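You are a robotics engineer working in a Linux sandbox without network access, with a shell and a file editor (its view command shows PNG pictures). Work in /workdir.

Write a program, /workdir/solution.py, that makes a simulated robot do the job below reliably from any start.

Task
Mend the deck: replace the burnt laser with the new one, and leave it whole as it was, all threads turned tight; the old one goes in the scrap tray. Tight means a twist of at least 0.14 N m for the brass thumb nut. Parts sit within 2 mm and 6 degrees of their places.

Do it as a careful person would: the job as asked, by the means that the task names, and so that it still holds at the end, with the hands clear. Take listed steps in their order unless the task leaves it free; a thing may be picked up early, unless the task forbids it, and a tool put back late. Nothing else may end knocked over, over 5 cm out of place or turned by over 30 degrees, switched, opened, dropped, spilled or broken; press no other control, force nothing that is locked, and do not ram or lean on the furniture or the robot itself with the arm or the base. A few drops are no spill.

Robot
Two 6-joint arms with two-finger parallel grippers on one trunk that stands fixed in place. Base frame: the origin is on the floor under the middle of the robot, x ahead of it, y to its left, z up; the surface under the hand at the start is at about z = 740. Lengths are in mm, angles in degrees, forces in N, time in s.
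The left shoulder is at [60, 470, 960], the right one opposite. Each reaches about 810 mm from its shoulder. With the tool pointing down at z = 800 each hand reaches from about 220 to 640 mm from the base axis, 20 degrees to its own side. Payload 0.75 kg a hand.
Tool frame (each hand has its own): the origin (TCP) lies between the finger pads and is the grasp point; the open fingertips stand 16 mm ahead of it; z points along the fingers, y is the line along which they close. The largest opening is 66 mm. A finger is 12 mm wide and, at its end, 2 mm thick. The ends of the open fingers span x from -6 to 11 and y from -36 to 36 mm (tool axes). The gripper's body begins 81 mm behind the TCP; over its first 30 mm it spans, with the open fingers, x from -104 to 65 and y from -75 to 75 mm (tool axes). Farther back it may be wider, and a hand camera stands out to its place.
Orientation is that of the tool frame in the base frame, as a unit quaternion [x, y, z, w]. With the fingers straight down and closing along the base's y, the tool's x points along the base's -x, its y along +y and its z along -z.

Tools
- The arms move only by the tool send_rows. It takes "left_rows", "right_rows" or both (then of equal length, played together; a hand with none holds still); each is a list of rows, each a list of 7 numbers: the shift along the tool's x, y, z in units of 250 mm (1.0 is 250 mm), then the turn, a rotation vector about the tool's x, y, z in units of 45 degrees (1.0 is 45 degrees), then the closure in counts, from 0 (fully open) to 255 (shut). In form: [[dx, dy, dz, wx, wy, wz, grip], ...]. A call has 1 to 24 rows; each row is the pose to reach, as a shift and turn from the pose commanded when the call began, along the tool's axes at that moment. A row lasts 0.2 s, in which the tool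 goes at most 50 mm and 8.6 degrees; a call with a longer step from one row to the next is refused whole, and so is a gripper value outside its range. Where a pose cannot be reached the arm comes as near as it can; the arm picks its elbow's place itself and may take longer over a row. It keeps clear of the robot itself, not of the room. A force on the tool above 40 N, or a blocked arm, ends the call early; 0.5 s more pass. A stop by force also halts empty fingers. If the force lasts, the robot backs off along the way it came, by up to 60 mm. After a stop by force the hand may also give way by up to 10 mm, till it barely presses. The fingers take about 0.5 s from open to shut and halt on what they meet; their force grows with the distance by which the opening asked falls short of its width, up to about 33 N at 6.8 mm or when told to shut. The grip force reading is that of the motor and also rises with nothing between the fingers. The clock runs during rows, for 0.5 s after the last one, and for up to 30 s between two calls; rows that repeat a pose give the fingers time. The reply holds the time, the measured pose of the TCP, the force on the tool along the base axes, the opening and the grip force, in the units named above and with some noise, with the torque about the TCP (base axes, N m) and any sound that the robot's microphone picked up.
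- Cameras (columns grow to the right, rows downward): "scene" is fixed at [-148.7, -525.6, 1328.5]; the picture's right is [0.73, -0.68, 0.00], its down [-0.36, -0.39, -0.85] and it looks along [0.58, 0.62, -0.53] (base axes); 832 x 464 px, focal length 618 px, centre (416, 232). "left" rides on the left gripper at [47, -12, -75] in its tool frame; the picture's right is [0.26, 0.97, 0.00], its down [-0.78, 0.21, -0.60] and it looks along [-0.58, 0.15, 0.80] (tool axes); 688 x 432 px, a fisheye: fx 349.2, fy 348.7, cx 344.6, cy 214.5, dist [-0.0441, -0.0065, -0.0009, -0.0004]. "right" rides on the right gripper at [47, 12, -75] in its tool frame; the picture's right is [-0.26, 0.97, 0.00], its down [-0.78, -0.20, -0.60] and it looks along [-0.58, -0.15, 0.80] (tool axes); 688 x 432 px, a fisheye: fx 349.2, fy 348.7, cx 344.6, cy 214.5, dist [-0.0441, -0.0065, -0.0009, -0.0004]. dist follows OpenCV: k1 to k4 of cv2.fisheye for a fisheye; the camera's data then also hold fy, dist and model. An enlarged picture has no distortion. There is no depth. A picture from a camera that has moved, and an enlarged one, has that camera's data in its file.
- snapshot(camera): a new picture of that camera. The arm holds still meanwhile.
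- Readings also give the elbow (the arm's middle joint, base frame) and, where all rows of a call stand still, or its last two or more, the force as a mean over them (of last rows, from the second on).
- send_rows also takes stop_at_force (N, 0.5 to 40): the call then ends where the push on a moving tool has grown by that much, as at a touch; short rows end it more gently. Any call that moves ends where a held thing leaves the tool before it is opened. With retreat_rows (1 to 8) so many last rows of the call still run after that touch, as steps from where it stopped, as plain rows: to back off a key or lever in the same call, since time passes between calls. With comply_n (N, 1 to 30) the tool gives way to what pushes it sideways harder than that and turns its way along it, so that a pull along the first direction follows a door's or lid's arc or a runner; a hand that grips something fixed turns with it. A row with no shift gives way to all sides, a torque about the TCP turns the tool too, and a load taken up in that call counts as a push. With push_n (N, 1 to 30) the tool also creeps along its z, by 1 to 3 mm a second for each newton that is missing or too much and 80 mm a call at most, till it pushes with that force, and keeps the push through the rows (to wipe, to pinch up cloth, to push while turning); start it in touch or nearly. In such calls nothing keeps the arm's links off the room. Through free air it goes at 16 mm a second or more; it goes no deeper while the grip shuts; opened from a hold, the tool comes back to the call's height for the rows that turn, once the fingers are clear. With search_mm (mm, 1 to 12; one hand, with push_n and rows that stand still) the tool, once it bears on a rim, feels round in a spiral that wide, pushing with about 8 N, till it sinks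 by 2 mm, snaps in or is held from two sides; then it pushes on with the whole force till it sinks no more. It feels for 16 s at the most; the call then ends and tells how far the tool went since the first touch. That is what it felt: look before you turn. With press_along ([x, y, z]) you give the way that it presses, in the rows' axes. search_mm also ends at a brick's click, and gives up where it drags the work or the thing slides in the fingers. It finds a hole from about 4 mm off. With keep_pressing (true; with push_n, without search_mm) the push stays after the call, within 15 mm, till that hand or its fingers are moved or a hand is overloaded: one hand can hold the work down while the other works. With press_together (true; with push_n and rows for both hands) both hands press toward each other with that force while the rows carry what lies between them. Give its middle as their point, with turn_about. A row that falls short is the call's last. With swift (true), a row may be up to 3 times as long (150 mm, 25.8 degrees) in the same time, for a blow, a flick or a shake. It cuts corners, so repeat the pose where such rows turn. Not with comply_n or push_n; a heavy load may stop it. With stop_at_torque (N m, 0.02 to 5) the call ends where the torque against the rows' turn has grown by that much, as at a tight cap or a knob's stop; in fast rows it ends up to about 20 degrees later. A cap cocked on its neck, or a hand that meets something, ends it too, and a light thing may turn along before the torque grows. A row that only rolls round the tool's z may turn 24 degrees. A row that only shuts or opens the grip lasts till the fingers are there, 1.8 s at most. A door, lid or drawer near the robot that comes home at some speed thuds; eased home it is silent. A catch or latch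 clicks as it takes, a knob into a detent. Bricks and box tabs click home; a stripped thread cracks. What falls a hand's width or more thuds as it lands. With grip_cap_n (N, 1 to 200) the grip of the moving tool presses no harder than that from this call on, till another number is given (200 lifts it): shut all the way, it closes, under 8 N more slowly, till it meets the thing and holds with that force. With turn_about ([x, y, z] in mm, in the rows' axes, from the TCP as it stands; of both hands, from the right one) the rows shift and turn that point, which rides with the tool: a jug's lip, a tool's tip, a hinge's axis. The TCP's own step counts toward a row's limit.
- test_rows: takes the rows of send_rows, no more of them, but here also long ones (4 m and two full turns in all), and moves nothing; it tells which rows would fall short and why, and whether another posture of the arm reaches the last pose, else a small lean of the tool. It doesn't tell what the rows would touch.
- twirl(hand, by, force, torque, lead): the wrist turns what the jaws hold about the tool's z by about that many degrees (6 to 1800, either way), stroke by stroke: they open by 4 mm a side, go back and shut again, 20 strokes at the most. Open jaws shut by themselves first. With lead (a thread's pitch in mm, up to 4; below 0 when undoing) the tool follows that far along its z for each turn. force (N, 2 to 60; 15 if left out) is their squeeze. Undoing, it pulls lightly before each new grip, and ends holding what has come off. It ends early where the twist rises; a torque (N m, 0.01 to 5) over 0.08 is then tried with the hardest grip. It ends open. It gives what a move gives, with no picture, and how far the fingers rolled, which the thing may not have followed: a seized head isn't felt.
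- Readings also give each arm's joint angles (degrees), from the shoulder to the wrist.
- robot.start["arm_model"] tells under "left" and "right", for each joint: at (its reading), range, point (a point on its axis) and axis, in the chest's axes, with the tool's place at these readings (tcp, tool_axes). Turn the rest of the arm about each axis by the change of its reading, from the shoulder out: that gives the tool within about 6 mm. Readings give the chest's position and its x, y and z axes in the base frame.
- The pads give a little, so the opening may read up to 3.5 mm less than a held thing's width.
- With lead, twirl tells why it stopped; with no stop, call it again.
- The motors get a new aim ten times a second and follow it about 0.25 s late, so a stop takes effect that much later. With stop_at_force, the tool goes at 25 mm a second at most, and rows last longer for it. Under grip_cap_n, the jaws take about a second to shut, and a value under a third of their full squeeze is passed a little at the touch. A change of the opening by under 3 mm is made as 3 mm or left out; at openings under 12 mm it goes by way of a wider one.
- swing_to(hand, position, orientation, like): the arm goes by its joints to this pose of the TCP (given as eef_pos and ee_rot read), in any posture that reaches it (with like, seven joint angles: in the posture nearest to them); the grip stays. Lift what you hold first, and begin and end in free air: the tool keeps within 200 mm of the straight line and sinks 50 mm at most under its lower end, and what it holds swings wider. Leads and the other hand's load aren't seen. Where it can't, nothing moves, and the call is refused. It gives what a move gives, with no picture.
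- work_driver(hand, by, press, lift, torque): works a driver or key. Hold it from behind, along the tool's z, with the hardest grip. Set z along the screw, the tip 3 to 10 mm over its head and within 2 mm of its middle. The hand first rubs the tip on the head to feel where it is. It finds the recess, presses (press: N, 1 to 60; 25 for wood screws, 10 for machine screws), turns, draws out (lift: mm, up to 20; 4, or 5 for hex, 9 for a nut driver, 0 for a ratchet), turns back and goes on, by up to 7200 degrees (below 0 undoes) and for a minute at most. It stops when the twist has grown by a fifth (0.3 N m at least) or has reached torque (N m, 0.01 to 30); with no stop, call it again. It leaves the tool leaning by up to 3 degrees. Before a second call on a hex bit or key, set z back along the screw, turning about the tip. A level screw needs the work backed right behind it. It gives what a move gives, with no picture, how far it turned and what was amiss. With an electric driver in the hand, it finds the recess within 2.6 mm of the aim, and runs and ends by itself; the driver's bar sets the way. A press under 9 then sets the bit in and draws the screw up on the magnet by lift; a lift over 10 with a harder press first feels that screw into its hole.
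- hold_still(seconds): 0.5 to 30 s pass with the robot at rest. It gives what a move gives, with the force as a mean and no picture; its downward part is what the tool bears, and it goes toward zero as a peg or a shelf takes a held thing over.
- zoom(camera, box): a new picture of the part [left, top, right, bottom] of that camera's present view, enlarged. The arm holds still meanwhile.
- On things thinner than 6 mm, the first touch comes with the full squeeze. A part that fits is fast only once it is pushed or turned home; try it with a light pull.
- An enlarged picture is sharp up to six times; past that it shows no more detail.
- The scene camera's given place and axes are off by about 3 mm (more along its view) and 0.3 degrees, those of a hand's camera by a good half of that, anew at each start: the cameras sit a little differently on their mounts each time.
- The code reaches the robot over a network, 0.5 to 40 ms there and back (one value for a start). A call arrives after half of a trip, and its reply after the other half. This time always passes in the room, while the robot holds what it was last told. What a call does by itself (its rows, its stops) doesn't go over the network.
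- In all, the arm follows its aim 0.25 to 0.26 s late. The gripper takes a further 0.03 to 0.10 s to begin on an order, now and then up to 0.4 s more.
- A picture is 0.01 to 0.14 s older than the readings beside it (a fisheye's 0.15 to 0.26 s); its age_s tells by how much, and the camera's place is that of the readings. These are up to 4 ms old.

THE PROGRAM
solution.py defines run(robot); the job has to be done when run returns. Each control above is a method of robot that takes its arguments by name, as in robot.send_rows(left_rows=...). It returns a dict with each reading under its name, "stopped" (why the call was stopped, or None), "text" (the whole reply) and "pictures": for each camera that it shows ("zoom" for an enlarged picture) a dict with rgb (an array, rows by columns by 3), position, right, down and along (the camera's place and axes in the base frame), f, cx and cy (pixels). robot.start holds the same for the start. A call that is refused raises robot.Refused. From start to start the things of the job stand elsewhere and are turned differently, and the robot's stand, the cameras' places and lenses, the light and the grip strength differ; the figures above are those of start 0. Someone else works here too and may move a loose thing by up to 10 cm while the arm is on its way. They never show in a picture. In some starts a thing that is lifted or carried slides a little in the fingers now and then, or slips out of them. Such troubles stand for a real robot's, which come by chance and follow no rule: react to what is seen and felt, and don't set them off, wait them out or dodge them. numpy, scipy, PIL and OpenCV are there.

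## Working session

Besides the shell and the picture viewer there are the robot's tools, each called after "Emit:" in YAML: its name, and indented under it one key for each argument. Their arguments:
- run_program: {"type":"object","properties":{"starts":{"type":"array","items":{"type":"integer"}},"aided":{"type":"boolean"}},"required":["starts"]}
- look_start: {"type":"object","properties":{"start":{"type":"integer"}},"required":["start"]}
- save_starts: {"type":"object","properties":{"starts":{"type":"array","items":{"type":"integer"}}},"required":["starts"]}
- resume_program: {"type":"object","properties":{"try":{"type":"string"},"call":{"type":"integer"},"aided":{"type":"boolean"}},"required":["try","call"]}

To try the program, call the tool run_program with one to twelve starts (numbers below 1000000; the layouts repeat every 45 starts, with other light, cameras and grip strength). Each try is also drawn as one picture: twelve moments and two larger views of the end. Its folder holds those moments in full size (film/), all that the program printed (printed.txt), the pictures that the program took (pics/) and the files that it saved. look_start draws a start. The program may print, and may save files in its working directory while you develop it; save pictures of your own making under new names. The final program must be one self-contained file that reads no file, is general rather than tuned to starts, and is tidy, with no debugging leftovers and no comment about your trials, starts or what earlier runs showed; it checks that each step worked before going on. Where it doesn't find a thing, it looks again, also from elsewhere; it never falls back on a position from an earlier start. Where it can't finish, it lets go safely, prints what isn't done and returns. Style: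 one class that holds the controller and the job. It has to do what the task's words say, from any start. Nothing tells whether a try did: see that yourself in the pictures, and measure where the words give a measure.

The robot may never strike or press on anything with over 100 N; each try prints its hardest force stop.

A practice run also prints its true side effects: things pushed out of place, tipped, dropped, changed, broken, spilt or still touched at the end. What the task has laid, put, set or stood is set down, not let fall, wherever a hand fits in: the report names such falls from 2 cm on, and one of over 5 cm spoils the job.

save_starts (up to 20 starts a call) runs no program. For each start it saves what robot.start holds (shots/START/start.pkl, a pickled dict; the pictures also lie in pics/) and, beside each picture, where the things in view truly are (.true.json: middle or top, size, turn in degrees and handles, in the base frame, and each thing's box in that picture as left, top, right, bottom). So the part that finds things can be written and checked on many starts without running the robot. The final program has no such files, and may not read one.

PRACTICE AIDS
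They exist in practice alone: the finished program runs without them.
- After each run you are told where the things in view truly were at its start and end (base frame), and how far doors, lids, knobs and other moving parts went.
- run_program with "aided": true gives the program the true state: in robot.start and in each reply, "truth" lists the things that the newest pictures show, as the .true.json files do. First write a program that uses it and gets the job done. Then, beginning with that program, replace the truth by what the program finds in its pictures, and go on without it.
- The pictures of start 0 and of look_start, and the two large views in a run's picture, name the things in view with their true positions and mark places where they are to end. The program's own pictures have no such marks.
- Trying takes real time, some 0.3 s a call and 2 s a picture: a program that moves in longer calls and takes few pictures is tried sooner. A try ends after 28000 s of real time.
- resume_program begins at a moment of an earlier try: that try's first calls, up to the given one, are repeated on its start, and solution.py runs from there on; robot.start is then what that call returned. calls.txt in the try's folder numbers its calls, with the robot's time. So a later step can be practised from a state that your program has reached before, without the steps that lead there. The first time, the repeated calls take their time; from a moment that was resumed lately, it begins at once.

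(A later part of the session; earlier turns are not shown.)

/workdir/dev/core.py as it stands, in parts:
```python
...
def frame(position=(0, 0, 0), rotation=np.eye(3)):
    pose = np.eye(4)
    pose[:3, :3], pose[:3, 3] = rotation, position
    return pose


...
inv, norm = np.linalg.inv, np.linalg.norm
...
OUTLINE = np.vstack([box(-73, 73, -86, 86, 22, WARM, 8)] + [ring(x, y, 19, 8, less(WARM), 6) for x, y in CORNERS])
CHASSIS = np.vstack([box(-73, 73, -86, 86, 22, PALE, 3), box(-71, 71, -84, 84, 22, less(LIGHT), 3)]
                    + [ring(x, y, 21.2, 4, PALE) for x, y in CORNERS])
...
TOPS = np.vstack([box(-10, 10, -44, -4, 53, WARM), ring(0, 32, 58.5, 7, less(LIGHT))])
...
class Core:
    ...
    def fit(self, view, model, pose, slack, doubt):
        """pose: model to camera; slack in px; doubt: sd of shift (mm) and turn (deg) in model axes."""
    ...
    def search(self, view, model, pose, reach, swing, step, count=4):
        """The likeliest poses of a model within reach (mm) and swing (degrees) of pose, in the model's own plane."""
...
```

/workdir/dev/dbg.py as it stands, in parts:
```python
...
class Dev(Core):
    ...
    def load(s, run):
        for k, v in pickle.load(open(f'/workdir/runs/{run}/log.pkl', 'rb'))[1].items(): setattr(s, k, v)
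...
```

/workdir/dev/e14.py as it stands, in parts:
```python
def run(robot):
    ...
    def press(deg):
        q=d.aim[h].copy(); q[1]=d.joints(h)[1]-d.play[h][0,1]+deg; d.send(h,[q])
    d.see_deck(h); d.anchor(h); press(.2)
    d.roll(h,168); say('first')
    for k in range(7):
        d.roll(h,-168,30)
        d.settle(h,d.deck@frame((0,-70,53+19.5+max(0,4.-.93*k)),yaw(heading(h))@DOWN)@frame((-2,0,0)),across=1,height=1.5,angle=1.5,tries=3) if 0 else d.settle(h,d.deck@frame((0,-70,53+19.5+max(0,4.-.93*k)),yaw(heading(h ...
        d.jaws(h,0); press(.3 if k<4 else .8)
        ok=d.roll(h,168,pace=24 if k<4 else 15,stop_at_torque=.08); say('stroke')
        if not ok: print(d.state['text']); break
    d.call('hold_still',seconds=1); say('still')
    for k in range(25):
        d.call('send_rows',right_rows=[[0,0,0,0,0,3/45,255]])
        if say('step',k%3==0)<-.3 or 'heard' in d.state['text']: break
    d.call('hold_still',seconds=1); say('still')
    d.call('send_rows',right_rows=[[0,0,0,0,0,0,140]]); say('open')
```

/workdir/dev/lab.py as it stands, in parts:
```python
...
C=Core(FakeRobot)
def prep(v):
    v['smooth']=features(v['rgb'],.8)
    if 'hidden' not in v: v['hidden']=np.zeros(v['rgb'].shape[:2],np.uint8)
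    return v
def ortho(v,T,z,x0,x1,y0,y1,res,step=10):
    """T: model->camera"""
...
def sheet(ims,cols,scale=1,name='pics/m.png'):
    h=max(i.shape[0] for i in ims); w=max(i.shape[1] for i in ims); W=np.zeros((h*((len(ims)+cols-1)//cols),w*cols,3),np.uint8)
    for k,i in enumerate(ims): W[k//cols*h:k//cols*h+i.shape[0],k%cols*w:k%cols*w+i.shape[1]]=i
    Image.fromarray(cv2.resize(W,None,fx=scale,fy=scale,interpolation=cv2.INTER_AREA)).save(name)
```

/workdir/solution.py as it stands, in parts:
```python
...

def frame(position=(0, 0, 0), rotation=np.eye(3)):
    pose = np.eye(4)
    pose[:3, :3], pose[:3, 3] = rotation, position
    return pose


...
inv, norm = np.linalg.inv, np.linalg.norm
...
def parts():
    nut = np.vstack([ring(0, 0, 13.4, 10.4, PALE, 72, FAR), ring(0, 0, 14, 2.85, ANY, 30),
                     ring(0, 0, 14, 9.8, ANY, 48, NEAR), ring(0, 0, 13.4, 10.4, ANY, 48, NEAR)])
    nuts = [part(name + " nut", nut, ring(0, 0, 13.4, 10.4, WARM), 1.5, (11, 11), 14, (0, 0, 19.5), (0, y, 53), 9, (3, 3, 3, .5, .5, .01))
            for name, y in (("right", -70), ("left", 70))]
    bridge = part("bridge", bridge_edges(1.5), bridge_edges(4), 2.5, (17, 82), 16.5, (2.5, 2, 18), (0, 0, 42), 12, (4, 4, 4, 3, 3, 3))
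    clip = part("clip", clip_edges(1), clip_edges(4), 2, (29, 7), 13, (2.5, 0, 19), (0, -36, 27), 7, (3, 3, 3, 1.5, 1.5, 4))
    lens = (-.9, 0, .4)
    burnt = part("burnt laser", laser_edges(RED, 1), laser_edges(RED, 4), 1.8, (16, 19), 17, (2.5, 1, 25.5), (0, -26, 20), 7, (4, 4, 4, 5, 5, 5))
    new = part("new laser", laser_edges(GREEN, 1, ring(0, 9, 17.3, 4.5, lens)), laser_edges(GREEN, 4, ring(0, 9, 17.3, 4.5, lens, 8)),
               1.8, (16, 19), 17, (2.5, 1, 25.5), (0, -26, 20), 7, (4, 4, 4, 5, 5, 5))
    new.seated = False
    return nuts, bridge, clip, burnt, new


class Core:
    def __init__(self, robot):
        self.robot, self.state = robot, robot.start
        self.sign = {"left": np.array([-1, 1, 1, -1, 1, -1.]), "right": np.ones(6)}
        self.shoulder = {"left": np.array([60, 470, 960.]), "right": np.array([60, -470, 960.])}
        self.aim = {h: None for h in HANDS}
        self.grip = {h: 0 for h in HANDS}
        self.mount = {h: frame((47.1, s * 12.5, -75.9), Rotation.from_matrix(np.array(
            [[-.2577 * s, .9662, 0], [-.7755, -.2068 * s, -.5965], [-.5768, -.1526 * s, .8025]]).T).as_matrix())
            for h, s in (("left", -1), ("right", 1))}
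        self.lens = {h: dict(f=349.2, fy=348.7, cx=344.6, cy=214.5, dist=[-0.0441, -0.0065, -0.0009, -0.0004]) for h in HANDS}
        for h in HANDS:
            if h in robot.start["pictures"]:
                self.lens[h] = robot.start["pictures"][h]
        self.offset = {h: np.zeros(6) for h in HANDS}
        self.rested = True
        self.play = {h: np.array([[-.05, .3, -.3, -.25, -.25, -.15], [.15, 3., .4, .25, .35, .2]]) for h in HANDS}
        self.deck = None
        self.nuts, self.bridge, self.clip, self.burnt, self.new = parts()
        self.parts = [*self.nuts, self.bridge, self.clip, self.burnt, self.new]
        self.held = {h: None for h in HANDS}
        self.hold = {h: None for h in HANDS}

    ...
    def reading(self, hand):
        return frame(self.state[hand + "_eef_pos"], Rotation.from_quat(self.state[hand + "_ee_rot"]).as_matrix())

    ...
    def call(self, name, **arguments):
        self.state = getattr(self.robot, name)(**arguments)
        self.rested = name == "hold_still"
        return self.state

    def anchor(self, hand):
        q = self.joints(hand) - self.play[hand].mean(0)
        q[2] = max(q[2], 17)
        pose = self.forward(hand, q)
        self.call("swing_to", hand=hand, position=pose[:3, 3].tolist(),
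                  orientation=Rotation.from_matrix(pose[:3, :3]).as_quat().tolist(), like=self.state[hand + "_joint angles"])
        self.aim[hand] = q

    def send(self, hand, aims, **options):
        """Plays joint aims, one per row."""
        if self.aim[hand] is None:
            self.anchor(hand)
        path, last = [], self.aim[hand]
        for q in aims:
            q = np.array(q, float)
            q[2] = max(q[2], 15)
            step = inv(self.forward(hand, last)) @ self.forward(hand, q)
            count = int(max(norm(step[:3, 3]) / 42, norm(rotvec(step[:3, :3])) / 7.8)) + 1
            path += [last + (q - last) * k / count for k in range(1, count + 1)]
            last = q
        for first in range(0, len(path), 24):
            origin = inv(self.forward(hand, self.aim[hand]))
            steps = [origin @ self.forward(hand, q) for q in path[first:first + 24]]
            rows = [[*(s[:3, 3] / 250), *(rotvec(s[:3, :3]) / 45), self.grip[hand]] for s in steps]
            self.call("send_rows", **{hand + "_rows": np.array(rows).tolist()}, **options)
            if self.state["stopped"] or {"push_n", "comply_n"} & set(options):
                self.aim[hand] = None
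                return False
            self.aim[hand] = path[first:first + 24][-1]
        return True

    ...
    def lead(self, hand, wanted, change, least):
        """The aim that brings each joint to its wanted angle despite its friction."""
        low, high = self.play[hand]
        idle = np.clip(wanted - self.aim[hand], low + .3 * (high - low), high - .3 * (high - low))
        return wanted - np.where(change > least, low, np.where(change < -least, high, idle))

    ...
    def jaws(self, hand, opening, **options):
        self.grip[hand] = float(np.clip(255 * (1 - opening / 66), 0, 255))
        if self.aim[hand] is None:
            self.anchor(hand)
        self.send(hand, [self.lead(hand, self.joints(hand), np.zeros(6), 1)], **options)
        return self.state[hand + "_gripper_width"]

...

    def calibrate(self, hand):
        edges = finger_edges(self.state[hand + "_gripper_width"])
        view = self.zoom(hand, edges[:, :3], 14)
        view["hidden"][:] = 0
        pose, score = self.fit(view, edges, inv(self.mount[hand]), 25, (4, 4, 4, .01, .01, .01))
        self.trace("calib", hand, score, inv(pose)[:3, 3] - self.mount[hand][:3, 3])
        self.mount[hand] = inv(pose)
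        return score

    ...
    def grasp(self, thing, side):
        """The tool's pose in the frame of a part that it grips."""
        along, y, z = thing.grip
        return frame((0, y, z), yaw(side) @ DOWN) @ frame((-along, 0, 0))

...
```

View /workdir/pics/m.png

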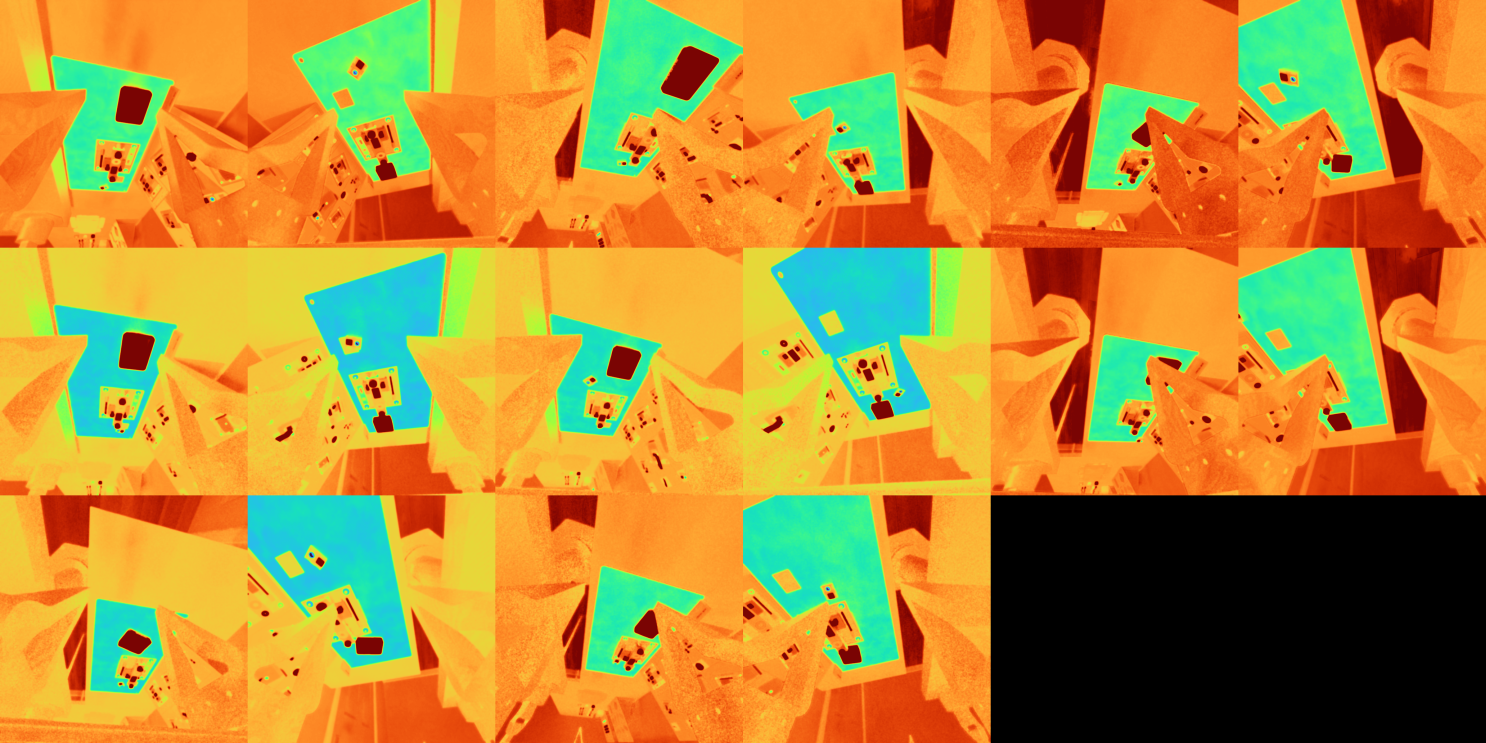

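```bash
cd /workdir && cat > /tmp/s3.py <<'EOF'
import sys; sys.path.insert(0,'/workdir/dev')
from lab import *
ims=[]
V,S=pickle.load(open(f'runs/022_start0/log.pkl','rb'))
D=frame((365,-40,748))
for v in (V[2],V[6]):
    prep(v)
    c=C.search(v,OUTLINE,inv(v['pose'])@D,60,10,6,4)
    P,s=max((C.fit(v,np.vstack([CHASSIS,TOPS]),p,8,(20,20,20,5,5,5)) for p,_ in c),key=lambda r:r[1]); print(s,[x[1] for x in c])
    ims.append(ortho(v,P@frame((15,215,0)),22,-70,70,-70,70,.25))
    im=v['rgb'].copy(); im[v['hidden']>0]//=2; im[v['hidden']>0,1]+=80; ims.append(cv2.resize(im,(560,560)))
sheet(ims,4,.7)
EOF
python3 /tmp/s3.py
```

```text
0.4920810085102193 [np.float32(0.36687294), np.float32(0.31228927), np.float32(0.28558233), np.float32(0.24598119)]
0.6738111668912062 [np.float32(0.5140683), np.float32(0.41555834), np.float32(0.30452022), np.float32(0.30033055)]
```

View /workdir/pics/m.png

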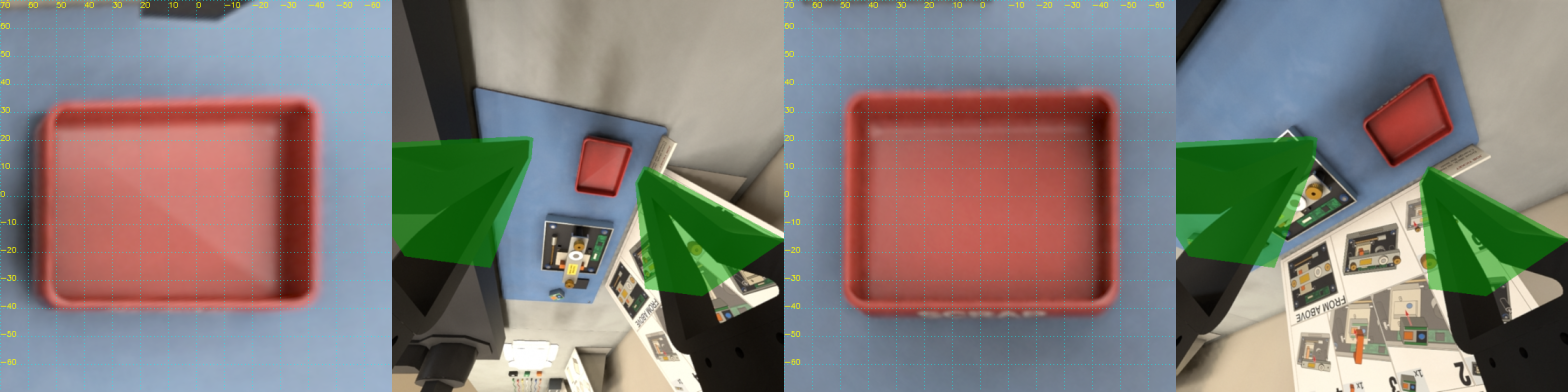

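```bash
cd /workdir && cat > dev/job.py <<'EOF'
"""Replaces the burnt laser of a drive deck. Poses are 4 x 4 matrices; lengths are in mm, angles in degrees."""
from functools import partial
from types import SimpleNamespace

import cv2
import numpy as np
from numpy.linalg import inv, norm
from scipy.spatial.transform import Rotation

HANDS = ("left", "right")
SIDE = {"left": 1, "right": -1}
DOWN = np.diag([-1.0, 1.0, -1.0])
MAT = 748.0  # height of the mat's top
CELL = 3.0  # size of a cell of the mat's map
CARRY = 100.0  # height over the mat at which the TCP clears all that lies on it
REACH = 597.0  # greatest distance of the wrist from the shoulder at which the arm is worked
ROLL = 168.0  # greatest angle of the last wrist joint
TWIST = 0.21  # N m beyond the wrist's friction to which the nuts are tightened

# Contrasts across an edge, as weights of the picture's features (warmth, greenness, lightness).
WARM, GREEN, LIGHT, RED = (1, 0, 0), (-.3, .95, 0), (0, 0, 1), (.7, -.7, 0)
DARK, PALE, ANY = (.5, 0, -.85), (.7, 0, .7), (0, 0, 0)
NEAR, FAR = 1, -1


# ---- geometry

def turn(axis, degrees):
    return Rotation.from_rotvec(np.asarray(axis, float) * degrees, degrees=True).as_matrix()


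def yaw(degrees):
    return turn((0, 0, 1), degrees)


def pitch(degrees):
    return turn((0, 1, 0), degrees)


def frame(position=(0, 0, 0), rotation=np.eye(3)):
    pose = np.eye(4)
    pose[:3, :3], pose[:3, 3] = rotation, position
    return pose


def apply(pose, points):
    return np.asarray(points, float) @ pose[:3, :3].T + pose[:3, 3]


def rotvec(rotation):
    return Rotation.from_matrix(rotation).as_rotvec(degrees=True)


def heading(pose):
    return np.degrees(np.arctan2(-pose[0, 1], pose[1, 1]))


def flat(pose):
    """The pose laid level on the mat."""
    return frame((*pose[:2, 3], MAT), yaw(heading(pose)))


def blend(a, b, share):
    return frame(a[:3, 3] + share * (b[:3, 3] - a[:3, 3]), a[:3, :3] @ turn(rotvec(a[:3, :3].T @ b[:3, :3]), share))


def raised(pose, height):
    return frame((0, 0, height)) @ pose


def over(pose, height):
    return raised(pose, MAT + height - pose[2, 3])


def grid(reach, step):
    xs, ys = (np.arange(-(r // step), r // step + 1) * step for r in np.broadcast_to(reach, 2))
    return np.stack(np.meshgrid(xs, ys, [0], indexing="ij"), -1)[:, :, 0]


def corners(half, top, bottom=0.0):
    return np.array([(x * half[0], y * half[1], z) for x in (-1, 1) for y in (-1, 1) for z in (bottom, top)], float)


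# ---- edge models: a row holds a place, its tangent, its outward normal, its contrast and the side it shows from

def line(a, b, outward, contrast, step, facing=0):
    a, b = np.array(a, float), np.array(b, float)
    count = max(2, int(norm(b - a) / step))
    points = a + (b - a) * ((np.arange(count) + .5) / count)[:, None]
    return np.hstack([points, np.tile(np.r_[(b - a) / norm(b - a), outward, contrast, facing], (count, 1))])


def box(x0, x1, y0, y1, z, contrast, step, cut=0.0, facing=0):
    return np.vstack([line((x0, y0 + cut, z), (x0, y1 - cut, z), (-1, 0, 0), contrast, step, facing),
                      line((x1, y0 + cut, z), (x1, y1 - cut, z), (1, 0, 0), contrast, step, facing),
                      line((x0 + cut, y0, z), (x1 - cut, y0, z), (0, -1, 0), contrast, step, facing),
                      line((x0 + cut, y1, z), (x1 - cut, y1, z), (0, 1, 0), contrast, step, facing)])


def ring(x, y, z, radius, contrast, count=24, facing=0):
    angle = np.arange(count) * 2 * np.pi / count
    outward = np.c_[np.cos(angle), np.sin(angle), 0 * angle]
    tangent = np.c_[-outward[:, 1], outward[:, 0], 0 * angle]
    return np.hstack([outward * radius + [x, y, z], tangent, outward, np.tile(np.r_[contrast, facing], (count, 1))])


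def less(contrast):
    return tuple(-c for c in contrast)


def finger_edges(opening):
    edges = []
    for side in (-1, 1):
        y = side * (opening / 2 - .14)
        near, far, outer = np.array([[8.47, y, 14.67], [-1.28, y, 14.67], [8.47, y + side * 2.41, 14.67]])
        back, flank = np.array([-.35, side * .1, -1]), np.array([.2, side * .43, -1])
        edges += [line(near, far, (0, -side, 0), DARK, .6), line(far + back, far + 16 * back, (0, -side, 0), DARK, .8),
                  line(outer + flank, outer + 12 * flank, (1, 0, 1), DARK, .6)]
    return np.vstack(edges)


def laser_edges(stripes, step):
    edges = [box(11, 15.5, -17, 17, 17, stripes, step, .5), box(-15.5, -11, -17, 17, 17, stripes, step, .5),
             box(-7, 7, -18, -4, 17, WARM, step, .5), box(-10, 10, 1, 17, 17, less(LIGHT), step, .5)]
    lens = ring(0, 9, 17.3, 4.5, (-.9, 0, .4), int(max(8, 24 / step)))
    return np.vstack(edges + [lens] * (stripes == GREEN))


def clip_edges(step):
    spans = ((-27, -19, 0, NEAR), (-14, 14, 10.7, NEAR), (19, 27, 0, NEAR), (-27, 27, 13, FAR))
    sides = [line((x0, y, z), (x1, y, z), (0, np.sign(y), 0), WARM, step, facing)
             for y in (-7, 7) for x0, x1, z, facing in spans]
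    ends = [line((x, -5.5, z), (x, 5.5, z), (np.sign(x), 0, 0), WARM, step / 3, facing)
            for x in (-29, 29) for z, facing in ((0, NEAR), (13, FAR))]
    return np.vstack(sides + ends)


def bridge_edges(step):
    return np.vstack([box(-10, 10, -44, -4, 11, WARM, step), ring(0, 32, 16.5, 7, less(LIGHT), int(36 / step)),
                      box(-17, 17, -82, 82, 11, PALE, 2 * step, 2, FAR)])


def tray_edges(step):
    return np.vstack([box(-40, 40, -50, 50, z, RED, step, 7, facing) for z, facing in ((0, NEAR), (22, FAR))])


def part(name, edges, rough, step, half, top, doubt, grip=None, seat=(0, 0, 0), entry=7, side=90, round=False):
    """A thing of the job, in its own frame: the origin lies in the middle of its underside.

    edges and rough: its fine and coarse models; step: the pace of a search for it; doubt: how far a fit may shift
    and turn it; grip: the TCP's place on it; seat: its place in the deck; entry: the height at which it enters
    there; side: the turn of the tool that grips it.
    """
    return SimpleNamespace(**locals(), pose=None, seated=True, turned=0.0)


def nut(name, y):
    edges = np.vstack([ring(0, 0, 13.4, 10.4, PALE, 72, FAR), ring(0, 0, 14, 2.85, ANY, 30),
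                       ring(0, 0, 14, 9.8, ANY, 48, NEAR), ring(0, 0, 13.4, 10.4, ANY, 48, NEAR)])
    return part(name, edges, ring(0, 0, 13.4, 10.4, WARM), 1.5, (11, 11), 14, (3, 3, 3, .5, .5, .01),
                (0, 0, 19.5), (0, y, 53), 9, -90 * np.sign(y), True)


def laser(name, stripes):
    return part(name, laser_edges(stripes, 1), laser_edges(stripes, 4), 1.8, (16, 19), 17, (4, 4, 4, 5, 5, 5),
                (2.5, 1, 25.5), (0, -26, 20))


DECK_HALF = (73, 86)
FEET = [(56 * a, 72 * b) for a in (-1, 1) for b in (-1, 1)]
OUTLINE = np.vstack([box(-73, 73, -86, 86, 22, WARM, 8)] + [ring(x, y, 19, 8, less(WARM), 6) for x, y in FEET])
CHASSIS = np.vstack([box(-73, 73, -86, 86, 22, PALE, 3), box(-71, 71, -84, 84, 22, less(LIGHT), 3)]
                    + [ring(x, y, 21.2, 4, PALE) for x, y in FEET])
DECK = np.vstack([CHASSIS, box(-39, 39, -50, -2, 27, LIGHT, 1.5, 2, FAR)])
HOUSING = np.array([(x, y, -81) for x in (-104, 65) for y in (-75, 75)], float)
BENCH = frame((450, -20, MAT))
CELLS = apply(BENCH, grid((258, 480), CELL))


# ---- pictures

def shown(model, pose):
    """The edges of a model that show to a camera; pose: of the model in the camera's frame."""
    towards = inv(pose)[:3, 3] - model[:, :3]
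    return model[model[:, 12] * (towards * model[:, 6:9]).sum(1) >= 0]


def features(rgb, blur):
    red, green, blue = cv2.split(cv2.GaussianBlur(rgb.astype(np.float32), (0, 0), blur))
    level = (red + green + blue) / 3 + 25
    return cv2.merge([(red - blue) / level, (1.4 * green - .7 * (red + blue)) / level, .8 * np.log(level)])


def sample(image, pixels):
    rows = pixels.reshape(-1, pixels.shape[-2], 2).astype(np.float32)
    parts = [cv2.remap(image, rows[k:k + 30000], None, cv2.INTER_LINEAR, borderMode=cv2.BORDER_REPLICATE)
             for k in range(0, len(rows), 30000)]
    return np.concatenate(parts).reshape(pixels.shape[:-1] + image.shape[2:])


def prepare(picture, pose=None):
    if pose is None:
        pose = frame(picture["position"], np.array([picture["right"], picture["down"], picture["along"]]).T)
    hidden = np.pad(np.zeros(np.array(picture["rgb"].shape[:2]) - 6, np.uint8), 3, constant_values=1)
    return dict(picture, pose=pose, smooth=features(picture["rgb"], .8), hidden=hidden)


def project(view, points):
    centre = np.array([view["cx"] - .5, view["cy"] - .5], points.dtype)
    return points[..., :2] / np.maximum(points[..., 2:], 1) * float(view["f"]) + centre


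def without(view, hulls):
    """The view with these convex bodies, given in the base frame, masked out."""
    hidden = view["hidden"].copy()
    for hull in hulls:
        pixels = project(view, apply(inv(view["pose"]), hull))
        cv2.fillConvexPoly(hidden, cv2.convexHull(np.clip(pixels, -3e4, 3e4).astype(np.int32)), 1)
    return dict(view, hidden=hidden)


def warmth(view, points):
    """The warmth of colour at these points of the base frame, and whether they show."""
    local = apply(inv(view["pose"]), points)
    pixels = project(view, local)
    return sample(view["smooth"], pixels)[..., 0], (sample(view["hidden"], pixels) == 0) & (local[..., 2] > 20)


def match_edges(view, model, pose, spread):
    """For each edge point, the picture's best edge within about spread pixels across it."""
    points = apply(pose, model[:, :3])
    pixels = project(view, points)
    along = project(view, points + .1 * model[:, 3:6] @ pose[:3, :3].T) - pixels
    outward = project(view, points + .1 * model[:, 6:9] @ pose[:3, :3].T) - pixels
    normal = np.c_[-along[:, 1], along[:, 0]] / (norm(along, axis=1, keepdims=True) + 1e-9)
    normal *= np.sign((outward * normal).sum(1))[:, None]
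    seen = (points[:, 2] > 20) & (sample(view["hidden"], pixels) == 0)
    reach = int(2.5 * spread + 3)
    steps = np.arange(-reach, reach + 1.0)
    profile = sample(view["smooth"], pixels[:, None] + steps[:, None] * normal[:, None])
    fall, contrast = (profile[:, :-2] - profile[:, 2:]) / 2, model[:, None, 9:12]
    fall = np.where(contrast.any(2), (fall * contrast).sum(2), .7 * norm(fall, axis=2))
    before, peak, after = fall[:, :-2], fall[:, 1:-1], fall[:, 2:]
    strength = np.where((peak >= before) & (peak > after) & (peak > .012), peak, 0)
    shift = steps[2:-2] + np.clip(.5 * (before - after) / np.minimum(before - 2 * peak + after, -1e-6), -.5, .5)
    quality = strength / (strength + .04) * np.exp(-.5 * (shift / spread) ** 2)
    best = np.arange(len(model)), quality.argmax(1)
    return points, normal, shift[best], quality[best] * seen, seen


def fit(view, model, guess, slack, doubt):
    """Refines a model's pose in the base frame and scores it.

    slack: how many pixels it may be off; doubt: the spread of its shift and turn, in its own axes.
    """
    pose = inv(view["pose"]) @ guess
    centre, model = model[:, :3].mean(0), shown(model, pose)
    stiffness = np.diag(1 / np.r_[doubt[:3], np.radians(doubt[3:])] ** 2)
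    total = np.zeros(6)
    for spread in [*np.geomspace(slack, 1.2, 2 + int(2.5 * np.log(slack))), 1.2]:
        points, normal, shift, quality, _ = match_edges(view, model, pose, spread)
        depth = np.maximum(points[:, 2:], 1)
        pull = np.c_[normal, -(normal * points[:, :2]).sum(1, keepdims=True) / depth] * view["f"] / depth @ pose[:3, :3]
        slope = np.hstack([pull, np.cross(model[:, :3] - centre, pull)])
        change = np.zeros(6)
        for _ in range(3):
            weight = quality / (1 + ((shift - slope @ change) / (.5 * spread)) ** 2) / 8
            change = np.linalg.solve(slope.T @ (slope * weight[:, None]) + stiffness,
                                     slope.T @ (weight * shift) - stiffness @ total)
        total += change
        rotation = Rotation.from_rotvec(change[3:]).as_matrix()
        pose = pose @ frame(change[:3] + centre - rotation @ centre, rotation)
    *_, quality, seen = match_edges(view, model, pose, 1.5)
    return view["pose"] @ pose, quality.sum() / max(seen.sum(), .3 * len(model))


def search(view, model, guess, shifts, swing, step, count=4):
    """The likeliest poses of a model among these shifts of guess, turned by up to swing in its own plane."""
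    pose, shifts = inv(view["pose"]) @ guess, shifts.reshape(-1, 3)
    scale = view["f"] / np.median(norm(apply(pose, shifts), axis=1))
    image = features(view["rgb"], max(.8, .35 * step * scale))
    clear = (1 - view["hidden"]).astype(np.float32)
    moved = (shifts @ pose[:3, :3].T).astype(np.float32)[:, None]
    pace = np.degrees(step / norm(model[:, :2], axis=1).max())
    angles = np.arange(-(swing // pace), swing // pace + 1) * pace
    scores = []
    for angle in angles:
        turned = pose @ frame(rotation=yaw(angle))
        edges = shown(model, pose @ frame(shifts.mean(0), yaw(angle)))
        inner, outer = (project(view, moved + apply(turned, edges[:, :3] + side * edges[:, 6:9]).astype(np.float32))
                        for side in (-.8 * step, .8 * step))
        contrast = ((sample(image, inner) - sample(image, outer)) * edges[:, 9:12].astype(np.float32)).sum(2)
        seen = sample(clear, inner) * sample(clear, outer)
        scores.append((np.clip(contrast / .3, -1, 1) * seen).sum(1) / (seen.sum(1) + .25 * len(edges)))
    scores, found = np.array(scores), []
    for _ in range(count):
        a, s = np.unravel_index(scores.argmax(), scores.shape)
        if scores[a, s] > 0:
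            found.append(guess @ frame(shifts[s], yaw(angles[a])))
        scores[np.ix_(np.abs(angles - angles[a]) < 2.5 * pace, norm(shifts - shifts[s], axis=1) < 2.5 * step)] = 0
    return found


def best_fit(view, model, guesses, step, doubt):
    """The best of the fits from these guesses, each off by up to about step, with its score."""
    fits = [fit(view, model, guess, max(3.0, .7 * step * view["f"] / norm((guess - view["pose"])[:3, 3])), doubt)
            for guess in guesses]
    return max(fits, key=lambda result: result[1], default=(None, 0.0))


# ---- the mat's map

def cover(cells, outline, value):
    """Sets the cells within the convex hull of these points."""
    index = (outline[:, 1::-1] - CELLS[0, 0, 1::-1]) / CELL
    cv2.fillConvexPoly(cells, cv2.convexHull(np.round(index).astype(np.int32)), value)


def footprint(thing, rotation):
    """The cells that a part and the open fingers round it cover, as a kernel."""
    local = grid(max(thing.half) + 20, CELL) @ rotation
    x, y = np.abs(local[..., 0]), np.abs(local[..., 1])
    return ((x <= thing.half[0]) & (y <= thing.half[1]) | (x <= thing.half[0] + 12) & (y <= 9)).astype(np.uint8)


class Repair:
    """The arms' controller and the job. A step that goes wrong raises RuntimeError and is taken up again."""

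    def __init__(self, robot):
        self.robot, self.state, self.rested = robot, robot.start, True
        self.shoulder = {hand: np.array([60, 470 * SIDE[hand], 960.0]) for hand in HANDS}
        self.mount = {hand: self.camera_mount(hand) for hand in HANDS}
        self.mount_score = {hand: 0.0 for hand in HANDS}
        self.aim = {hand: None for hand in HANDS}
        self.grip = {hand: 0.0 for hand in HANDS}
        # How far each joint rests from its aim after turning up (first row) and down (second row).
        self.play = {hand: np.array([[-.05, .3, -.3, -.25, -.25, -.15], [.15, 3, .4, .25, .35, .2]]) for hand in HANDS}
        # The joints' true angles less their readings: at the last sighting of the deck, and on the whole.
        self.offset = {hand: np.zeros(6) for hand in HANDS}
        self.bias = np.zeros((2, 6))
        self.doubt = np.diag(np.r_[6, 6, .5, [1.5, 1.5, 2, 3, 3, 2.5] * 2] ** 2)
        self.sighted, self.parked = set(), set()
        self.held = {hand: None for hand in HANDS}
        self.hold = {hand: None for hand in HANDS}
        self.deck, self.drawn = None, np.zeros(3)
        self.bare = np.zeros(CELLS.shape[:2], np.uint8)
        self.blue, self.leaflet = None, None
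        self.nuts = [nut("right nut", -70), nut("left nut", 70)]
        self.bridge = part("bridge", bridge_edges(1.5), bridge_edges(4), 2.5, (17, 82), 16.5, (4, 4, 4, 3, 3, 3),
                           (2.5, 2, 18), (0, 0, 42), 12)
        self.clip = part("clip", clip_edges(1), clip_edges(4), 2, (29, 7), 13, (3, 3, 3, 1.5, 1.5, 4),
                         (2.5, 0, 19), (0, -36, 27))
        self.burnt, self.new = laser("burnt laser", RED), laser("new laser", GREEN)
        self.tray = part("scrap tray", tray_edges(2), tray_edges(6), 4, (40, 50), 22, (8, 8, 2, .3, .3, 8))
        self.new.seated = self.tray.seated = False
        self.things = [*self.nuts, self.bridge, self.clip, self.burnt, self.new, self.tray]

    # ---- kinematics

    @staticmethod
    def camera_mount(hand):
        side = SIDE[hand]
        axes = [[.2577 * side, .9662, 0], [-.7755, .2068 * side, -.5965], [-.5768, .1526 * side, .8025]]
        return frame((47.1, -12.5 * side, -75.9), Rotation.from_matrix(np.transpose(axes)).as_matrix())

    def forward(self, hand, q):
        rotation = yaw(q[0])
        point = self.shoulder[hand] + rotation @ pitch(q[1]) @ [60, 0, 300]
        rotation = rotation @ pitch(q[1] + q[2])
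        point = point + 300 * rotation[:, 2]
        rotation = rotation @ yaw(q[3]) @ pitch(q[4]) @ yaw(q[5])
        return frame(point + 199.7 * rotation[:, 2], rotation)

    def wrist(self, hand, pose):
        return pose[:3, 3] - 199.7 * pose[:3, 2] - self.shoulder[hand]

    def inverse(self, hand, pose):
        upper, fore, crank = np.hypot(300, 60), 300.0, np.arctan2(60, 300)
        x, y, z = self.wrist(hand, pose)
        bend = np.arccos(np.clip((x * x + y * y + z * z - upper ** 2 - fore ** 2) / (2 * upper * fore), -1, 1))
        lift = np.arctan2(np.hypot(x, y), z) - np.arctan2(fore * np.sin(bend), upper + fore * np.cos(bend))
        q = np.degrees([np.arctan2(y, x), lift - crank, bend + crank])
        rest = (yaw(q[0]) @ pitch(q[1] + q[2])).T @ pose[:3, :3]
        return np.r_[q, np.degrees([np.arctan2(rest[1, 2], rest[0, 2]), np.arccos(rest[2, 2]),
                                    np.arctan2(rest[2, 1], -rest[2, 0])])]

    def reading(self, hand):
        return frame(self.state[hand + "_eef_pos"], Rotation.from_quat(self.state[hand + "_ee_rot"]).as_matrix())

    def joints(self, hand):
        return self.inverse(hand, self.reading(hand))

    def tool(self, hand):
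        """Where the tool truly is."""
        return self.forward(hand, self.joints(hand) + self.offset[hand])

    def width(self, hand):
        return self.state[hand + "_gripper_width"]

    def jacobian(self, hand, q, point):
        pose = self.forward(hand, q)
        moved = [self.forward(hand, q + nudge) for nudge in np.eye(6) * .01]
        return np.transpose([np.r_[apply(m, point) - apply(pose, point), rotvec(m[:3, :3] @ pose[:3, :3].T)]
                             for m in moved]) / .01

    def miss(self, hand, goal, point=(0, 0, 10)):
        tool = self.tool(hand)
        return np.r_[apply(goal, point) - apply(tool, point), rotvec(goal[:3, :3] @ tool[:3, :3].T)]

    def radius(self, hand, points):
        return norm(points[..., :2] - self.shoulder[hand][:2], axis=-1)

    def nearest(self, pose):
        return min(HANDS, key=lambda hand: self.radius(hand, pose[:3, 3]))

    def leaflet_gap(self, points):
        """How far these points keep from the leaflet, which leans back from behind the mat."""
        return np.min(self.leaflet + .5 * (points[:, 2] - MAT) - points[:, 0])

    def feasible(self, hand, pose):
        return (norm(self.wrist(hand, pose)) < REACH and self.leaflet_gap(apply(pose, HOUSING)) > 3
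                and abs(self.inverse(hand, pose)[5]) < ROLL - 3)

    def leaned(self, hand, pose):
        """The pose tipped back as far as the reach and the leaflet ask, with that angle."""
        x, y = (pose[:2, 3] - self.shoulder[hand][:2]) / self.radius(hand, pose[:3, 3])
        for lean in range(0, 25, 2):
            tipped = frame(pose[:3, 3], turn((y, -x, 0), lean) @ pose[:3, :3])
            if self.feasible(hand, tipped):
                return tipped, lean
        return None, np.inf

    # ---- motion

    def call(self, name, **arguments):
        self.state = getattr(self.robot, name)(**arguments)
        self.rested = name == "hold_still"
        if self.state["stopped"]:
            self.aim = dict.fromkeys(HANDS)
        for hand, thing in self.held.items():
            if thing is not None and (self.width(hand) < 2 * thing.half[0] - 6):
                self.lose(hand)
        if self.state["stopped"] and "stop_at_torque" not in arguments:
            raise RuntimeError(self.state["stopped"])

    def rest(self):
        if not self.rested:
            self.call("hold_still", seconds=.5)

    def aimed(self, hand):
        """The joints' present aim; where a stop has left it unknown, it is set anew to where the arm is."""
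        if self.aim[hand] is None:
            q = self.joints(hand) - self.play[hand].mean(0)
            q[2] = max(q[2], 17)
            pose = self.forward(hand, q)
            self.call("swing_to", hand=hand, position=pose[:3, 3].tolist(), like=self.state[hand + "_joint angles"],
                      orientation=Rotation.from_matrix(pose[:3, :3]).as_quat().tolist())
            self.aim[hand] = q
        return self.aim[hand]

    def rows(self, hand, steps, aim, opening=None, **options):
        """Plays steps of shift and turn that lead to this aim, then sets the jaws."""
        rows = [[*np.divide(step[:3], 250), *np.divide(step[3:], 45), self.grip[hand]] for step in steps]
        if opening is not None:
            self.grip[hand] = 255 * float(np.clip(1 - opening / 66, 0, 1))
            rows.append((rows[-1][:6] if rows else [0] * 6) + [self.grip[hand]])
        self.aim[hand] = None
        self.parked.discard(hand)
        self.call("send_rows", **{hand + "_rows": np.array(rows).tolist()}, **options)
        if not self.state["stopped"]:
            self.aim[hand] = aim

    def send(self, hand, aims, opening=None):
        """Takes the joints through these aims."""
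        path = [self.aimed(hand)]
        for q in aims:
            last, q = path[-1], np.r_[q[:2], max(q[2], 15), q[3:]]
            step = inv(self.forward(hand, last)) @ self.forward(hand, q)
            count = int(max(norm(step[:3, 3]) / 42, norm(rotvec(step[:3, :3])) / 7.8, abs(q - last).max() / 20)) + 1
            path += [last + (q - last) * k / count for k in range(1, count + 1)]
        for first in range(1, len(path), 23):
            origin, batch = inv(self.forward(hand, path[first - 1])), path[first:first + 23]
            steps = [origin @ self.forward(hand, q) for q in batch]
            self.rows(hand, [np.r_[step[:3, 3], rotvec(step[:3, :3])] for step in steps], batch[-1],
                      opening if first + 23 >= len(path) else None)

    def roll(self, hand, angle, pace=23.9, **options):
        """Turns the last wrist joint alone to this angle."""
        aim = self.aimed(hand)
        change = angle - aim[5]
        count = min(int(abs(change) / pace) + 1, 24)
        steps = [(0, 0, 0, 0, 0, change * k / count) for k in range(1, count + 1)]
        self.rows(hand, steps, np.r_[aim[:5], angle], **options)

    def lead(self, hand, wanted, change, least):
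        """The aim that brings each joint to its wanted angle despite its friction."""
        low, high = self.play[hand]
        idle = np.clip(wanted - self.aimed(hand), low + .3 * (high - low), high - .3 * (high - low))
        return wanted - np.where(change > least, low, np.where(change < -least, high, idle))

    def glide(self, hand, goal, step=25.0, ease=False):
        """Moves in a straight line; ease takes the strain off the shoulder at the end, lest it creep on."""
        self.aimed(hand)
        first, last = self.joints(hand), self.inverse(hand, goal) - self.offset[hand]
        last[5] = np.clip(last[5], -ROLL - 3, ROLL + 3)
        start, end = (self.forward(hand, np.r_[q[:5], 0]) for q in (first, last))
        count = int(max(norm(end[:3, 3] - start[:3, 3]) / step, norm((last - first)[3:]) / 7.5)) + 1
        aims, before = [], first
        for share in np.arange(1, count + 1) / count:
            q = self.inverse(hand, blend(start, end, share))
            q[5] = first[5] + share * (last[5] - first[5])
            aims.append(self.lead(hand, q, q - before, .15 / count))
            before = q
        if ease:
            aims += [aims[-1], np.r_[aims[-1][0], last[1] - self.play[hand][:, 1].mean(), aims[-1][2:]]]
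        self.send(hand, aims)

    def settle(self, hand, goal, across, height, angle, point=(0, 0, 10), tries=8):
        """Corrects the pose to these tolerances, sparing the joints that move in jerks, and learns their play."""
        scale = 1 / np.array([across, across, height, angle, angle, angle])
        extra = np.zeros(6)
        for _ in range(tries):
            miss = self.miss(hand, goal, point) * scale
            if max(norm(miss[:2]), abs(miss[2]), norm(miss[3:])) <= 1:
                break
            q = self.joints(hand)
            slope = self.jacobian(hand, q + self.offset[hand], point) * scale[:, None]
            choices = []
            for pattern in range(16):
                free = np.array([1, 1] + [pattern >> k & 1 for k in range(4)], bool)
                change, used = np.zeros(6), slope[:, free]
                change[free] = np.linalg.solve(used.T @ used + .02 * np.eye(free.sum()), used.T @ miss)
                jerks = np.where(free, np.maximum(.38 - np.abs(change), .12), 0) * [0, 0, 1, 1, 1, 1]
                choices.append((norm(miss - slope @ change) ** 2 + norm(slope * jerks) ** 2, change))
            change = min(choices, key=lambda choice: choice[0])[1]
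            moving = np.abs(change) > [.02, .04, .01, .01, .01, .01]
            way = np.sign(change) * moving
            extra = np.where(extra * way > 0, extra, 0)
            aim = self.lead(hand, q + change * moving, way, .5) + extra
            self.send(hand, [aim])
            moved = self.joints(hand) - q
            stuck = moving & (moved * way < .4 * np.abs(change))
            extra = np.where(stuck, extra + way * [.06, .3, .12, .12, .12, .1], 0)
            for j in np.flatnonzero(moving & ~stuck & (np.abs(moved) > .08)):
                edge = self.play[hand][int(way[j] < 0)]
                edge[j] += (.6 if j < 2 else .15) * (q[j] + moved[j] - aim[j] - edge[j])
        self.trace("settle", _, self.miss(hand, goal, point))

    def jaws(self, hand, opening, press=None):
        """Sets the jaws with the arm at ease, or with the shoulder aimed press degrees lower than it can hold."""
        q = self.joints(hand)
        aim = self.lead(hand, q, np.zeros(6), 1)
        if press is not None:
            aim[1] = q[1] - self.play[hand][0, 1] + press
        self.send(hand, [aim], opening)

    def rise(self, hand, height=CARRY):
        tool = self.tool(hand)
        if tool[2, 3] < MAT + height - 8:
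            self.glide(hand, over(tool, height), 15)

    def park(self, hand):
        if hand not in self.parked:
            self.rise(hand)
            self.glide(hand, frame((330, 400 * SIDE[hand], MAT + 240), DOWN), 40)
            self.parked.add(hand)

    def travel(self, hand, goal, height=CARRY):
        """Takes the hand over the goal, clear of the other hand, of the leaflet and of all that lies on the mat."""
        self.park(HANDS[1 - HANDS.index(hand)])
        if self.leaflet is not None:
            ends = np.array([over(pose, height)[:3, 3] for pose in (goal, self.tool(hand))])
            height += min(max(0, -2 * self.leaflet_gap(ends + [135, 0, 81])), 70)
        self.rise(hand, min(height, CARRY + 70))
        self.glide(hand, over(goal, height), 35)

    def vantage(self, hand, pose, height):
        """A pose within reach from which the hand's camera looks down on a place."""
        away = pose[:2, 3] - self.shoulder[hand][:2]
        limit = np.sqrt((REACH - 25) ** 2 - (height - 12) ** 2)
        spot = self.shoulder[hand][:2] + away * min(1, limit / norm(away))
        return frame((*spot, MAT + height), yaw(np.degrees(np.arctan2(away[1], away[0]))) @ DOWN)

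    # ---- seeing

    def zoom(self, hand, points=None, margin=10):
        """An enlarged picture of these points of the base frame, or the widest one; the fingers are masked."""
        self.rest()
        tool, low, high = self.tool(hand), np.array([100, 0]), np.array([590, 432])
        if points is not None:
            lens, local = self.robot.start["pictures"][hand], apply(inv(tool @ self.mount[hand]), points)
            radius = np.maximum(norm(local[:, :2], axis=1), 1e-6)
            angle = np.minimum(np.arctan2(radius, local[:, 2]), .85)
            angle = angle * (1 + sum(k * angle ** (2 * i + 2) for i, k in enumerate(lens["dist"])))
            pixels = local[:, :2] * (angle / radius)[:, None] * [lens["f"], lens["fy"]] + [lens["cx"], lens["cy"]]
            low = np.clip(pixels.min(0) - margin, low, high - 90)
            high = np.clip(pixels.max(0) + margin, low + 80, high)
        reply = self.robot.zoom(camera=hand, box=[int(v) for v in (*low, *high)])
        view = prepare(reply["pictures"]["zoom"], tool @ self.mount[hand])
        finger = np.array([(9.5, -.7, 15.5), (-2.3, -.7, 15.5), (9.5, 3, 15.5), (20, -.7, -40), (-22, -.7, -40),
                           (20, 28, -40), (-22, 28, -40), (22, -.7, -68), (-22, -.7, -68), (22, 34, -68)])
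        finger[:, 1] += self.width(hand) / 2
        return dict(without(view, [apply(tool, finger * [1, side, 1]) for side in (-1, 1)]), whole=view["hidden"])

    def calibrate(self, hand):
        """Finds where the camera sits from the fingertips in its picture."""
        if self.mount_score[hand] < .72:
            self.rest()
            tool, edges = self.tool(hand), finger_edges(self.width(hand))
            view = self.zoom(hand, apply(tool, edges[:, :3]), 14)
            pose, score = fit(dict(view, hidden=view["whole"]), edges, tool, 25, (4, 4, 4, .01, .01, .01))
            self.trace("calibrate", hand, score, (inv(pose) @ view["pose"] - self.mount[hand])[:3, 3])
            if score > max(self.mount_score[hand], .55):
                self.mount[hand], self.mount_score[hand] = inv(pose) @ view["pose"], score

    def holder(self, thing):
        return next((hand for hand in HANDS if self.held[hand] is thing), None)

    def seat(self, thing):
        return self.deck @ frame(thing.seat)

    def place(self, thing):
        hand = self.holder(thing)
        if hand is not None:
            return self.tool(hand) @ self.hold[hand]
        return self.seat(thing) if thing.seated else thing.pose

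    def hulls(self, things, margin=1):
        return [apply(self.place(thing), corners(np.add(thing.half, margin), thing.top))
                for thing in things if self.place(thing) is not None]

    def learn(self, hand, seen):
        """Shares a sighting (the tool in the deck's frame) between the deck's place and the joints' offsets."""
        def offsets(deck):
            return (self.inverse(hand, deck @ seen) - self.joints(hand) + 180) % 360 - 180

        def nudged(step):
            return frame((*step[:2], 0)) @ self.deck @ frame(rotation=yaw(step[2]))

        index, implied = HANDS.index(hand), self.tool(hand) @ inv(seen)
        moved = inv(self.deck) @ implied
        if hand in self.sighted and (norm(moved[:2, 3]) > 14 or abs(heading(moved)) > 4):
            self.relocate(implied)
        slope = np.zeros((6, 15))
        slope[:, :3] = np.transpose([(offsets(self.deck) - offsets(nudged(step))) / .1 for step in np.eye(3) * .1])
        slope[:, 3 + 6 * index:9 + 6 * index] = np.eye(6)
        self.doubt += np.diag(np.r_[.4, .4, .15, np.full(12, .02)] ** 2)
        noise = np.diag(np.array([.1, .25, .45, .35, .35, .35]) ** 2)
        gain = self.doubt @ slope.T @ inv(slope @ self.doubt @ slope.T + noise)
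        change = gain @ (offsets(self.deck) - self.bias[index])
        self.doubt -= gain @ slope @ self.doubt
        self.deck = nudged(change[:3])
        self.bias += change[3:].reshape(2, 6)
        self.offset[hand] = offsets(self.deck)
        self.sighted.add(hand)

    def relocate(self, pose, doubt=(4, 4, 1.5)):
        self.deck = flat(pose)
        self.doubt[:3], self.doubt[:, :3] = 0, 0
        self.doubt[:3, :3] = np.diag(np.square(doubt))

    def see_deck(self, hand):
        """Fits the deck in a picture and learns from it where the hand truly is; tells how high the deck seemed."""
        self.rest()
        looks = [(8, 3, 4, (5, 5, 5, 1, 1, 2), .45)] * (hand in self.sighted) + [(115, 30, 5, (10, 10, 10, 4, 4, 4), .5)]
        for reach, swing, step, doubt, least in looks:
            view = self.zoom(hand, apply(self.deck, corners(DECK_HALF, 22, 22)), 8 + reach / 2)
            view = without(view, self.hulls([thing for thing in self.things if thing is self.held[hand]
                                             or thing is self.bridge and thing.seated]))
            guesses = search(view, OUTLINE, self.deck, grid(reach, step), swing, step) + [self.deck]
            pose, score = best_fit(view, DECK, guesses, step + 3, doubt)
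            self.trace("deck", hand, reach, score, (inv(self.deck) @ pose)[:3, 3], rotvec((inv(self.deck) @ pose)[:3, :3]))
            if score > least:
                lifted = apply(pose, apply(inv(self.deck), self.tool(hand)[:3, 3]))[2] - self.tool(hand)[2, 3]
                self.learn(hand, inv(pose) @ self.tool(hand))
                return lifted
        self.lost_deck = True
        raise RuntimeError("the deck is not where it was")

    def see(self, hand, thing, reach=8, swing=8):
        """Looks for a thing near where it should be; gives its pose or None."""
        self.rest()
        guess = self.place(thing)
        view = self.zoom(hand, apply(guess, corners(np.add(thing.half, reach), thing.top)), 8)
        if thing is self.held[hand]:
            view["hidden"] = view["whole"]
        elif self.held[hand] is not None:
            view = without(view, self.hulls([self.held[hand]]))
        guesses = search(view, thing.rough, guess, grid(reach, thing.step), swing * (not thing.round), thing.step)
        pose, score = best_fit(view, thing.edges, guesses + [guess], thing.step, thing.doubt)
        self.trace("see", thing.name, score, (inv(guess) @ pose)[:3, 3], rotvec((inv(guess) @ pose)[:3, :3]))
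        if score < .45:
            return None
        thing.pose = pose
        if thing is self.held[hand]:
            self.hold[hand] = inv(self.tool(hand)) @ pose
        return pose

    def overview(self, hand):
        """A wide picture, with the known things masked; notes where the mat is bare."""
        view = without(self.zoom(hand), self.hulls(self.things, 3) + [apply(self.deck, corners(np.add(DECK_HALF, 3), 32))])
        warm, shows = warmth(view, CELLS)
        shows &= norm(CELLS - view["pose"][:3, 3], axis=2) < 2.2 * (view["pose"][2, 3] - MAT)
        if shows.sum() > 1000:
            self.blue = min(np.percentile(warm[shows], 8) + .15, -.12)
            self.bare[shows] = warm[shows] < self.blue
        return view

    def scan(self, view, thing):
        """Searches a wide picture for a thing that lies anywhere on the mat."""
        mat = np.zeros_like(self.bare)
        cover(mat, CELLS[cv2.erode(self.bare, np.ones((5, 5))) > 0], 1)
        shifts = grid((258, 480), thing.step)
        points = apply(BENCH, shifts)
        warm, shows = warmth(view, points + [0, 0, thing.top])
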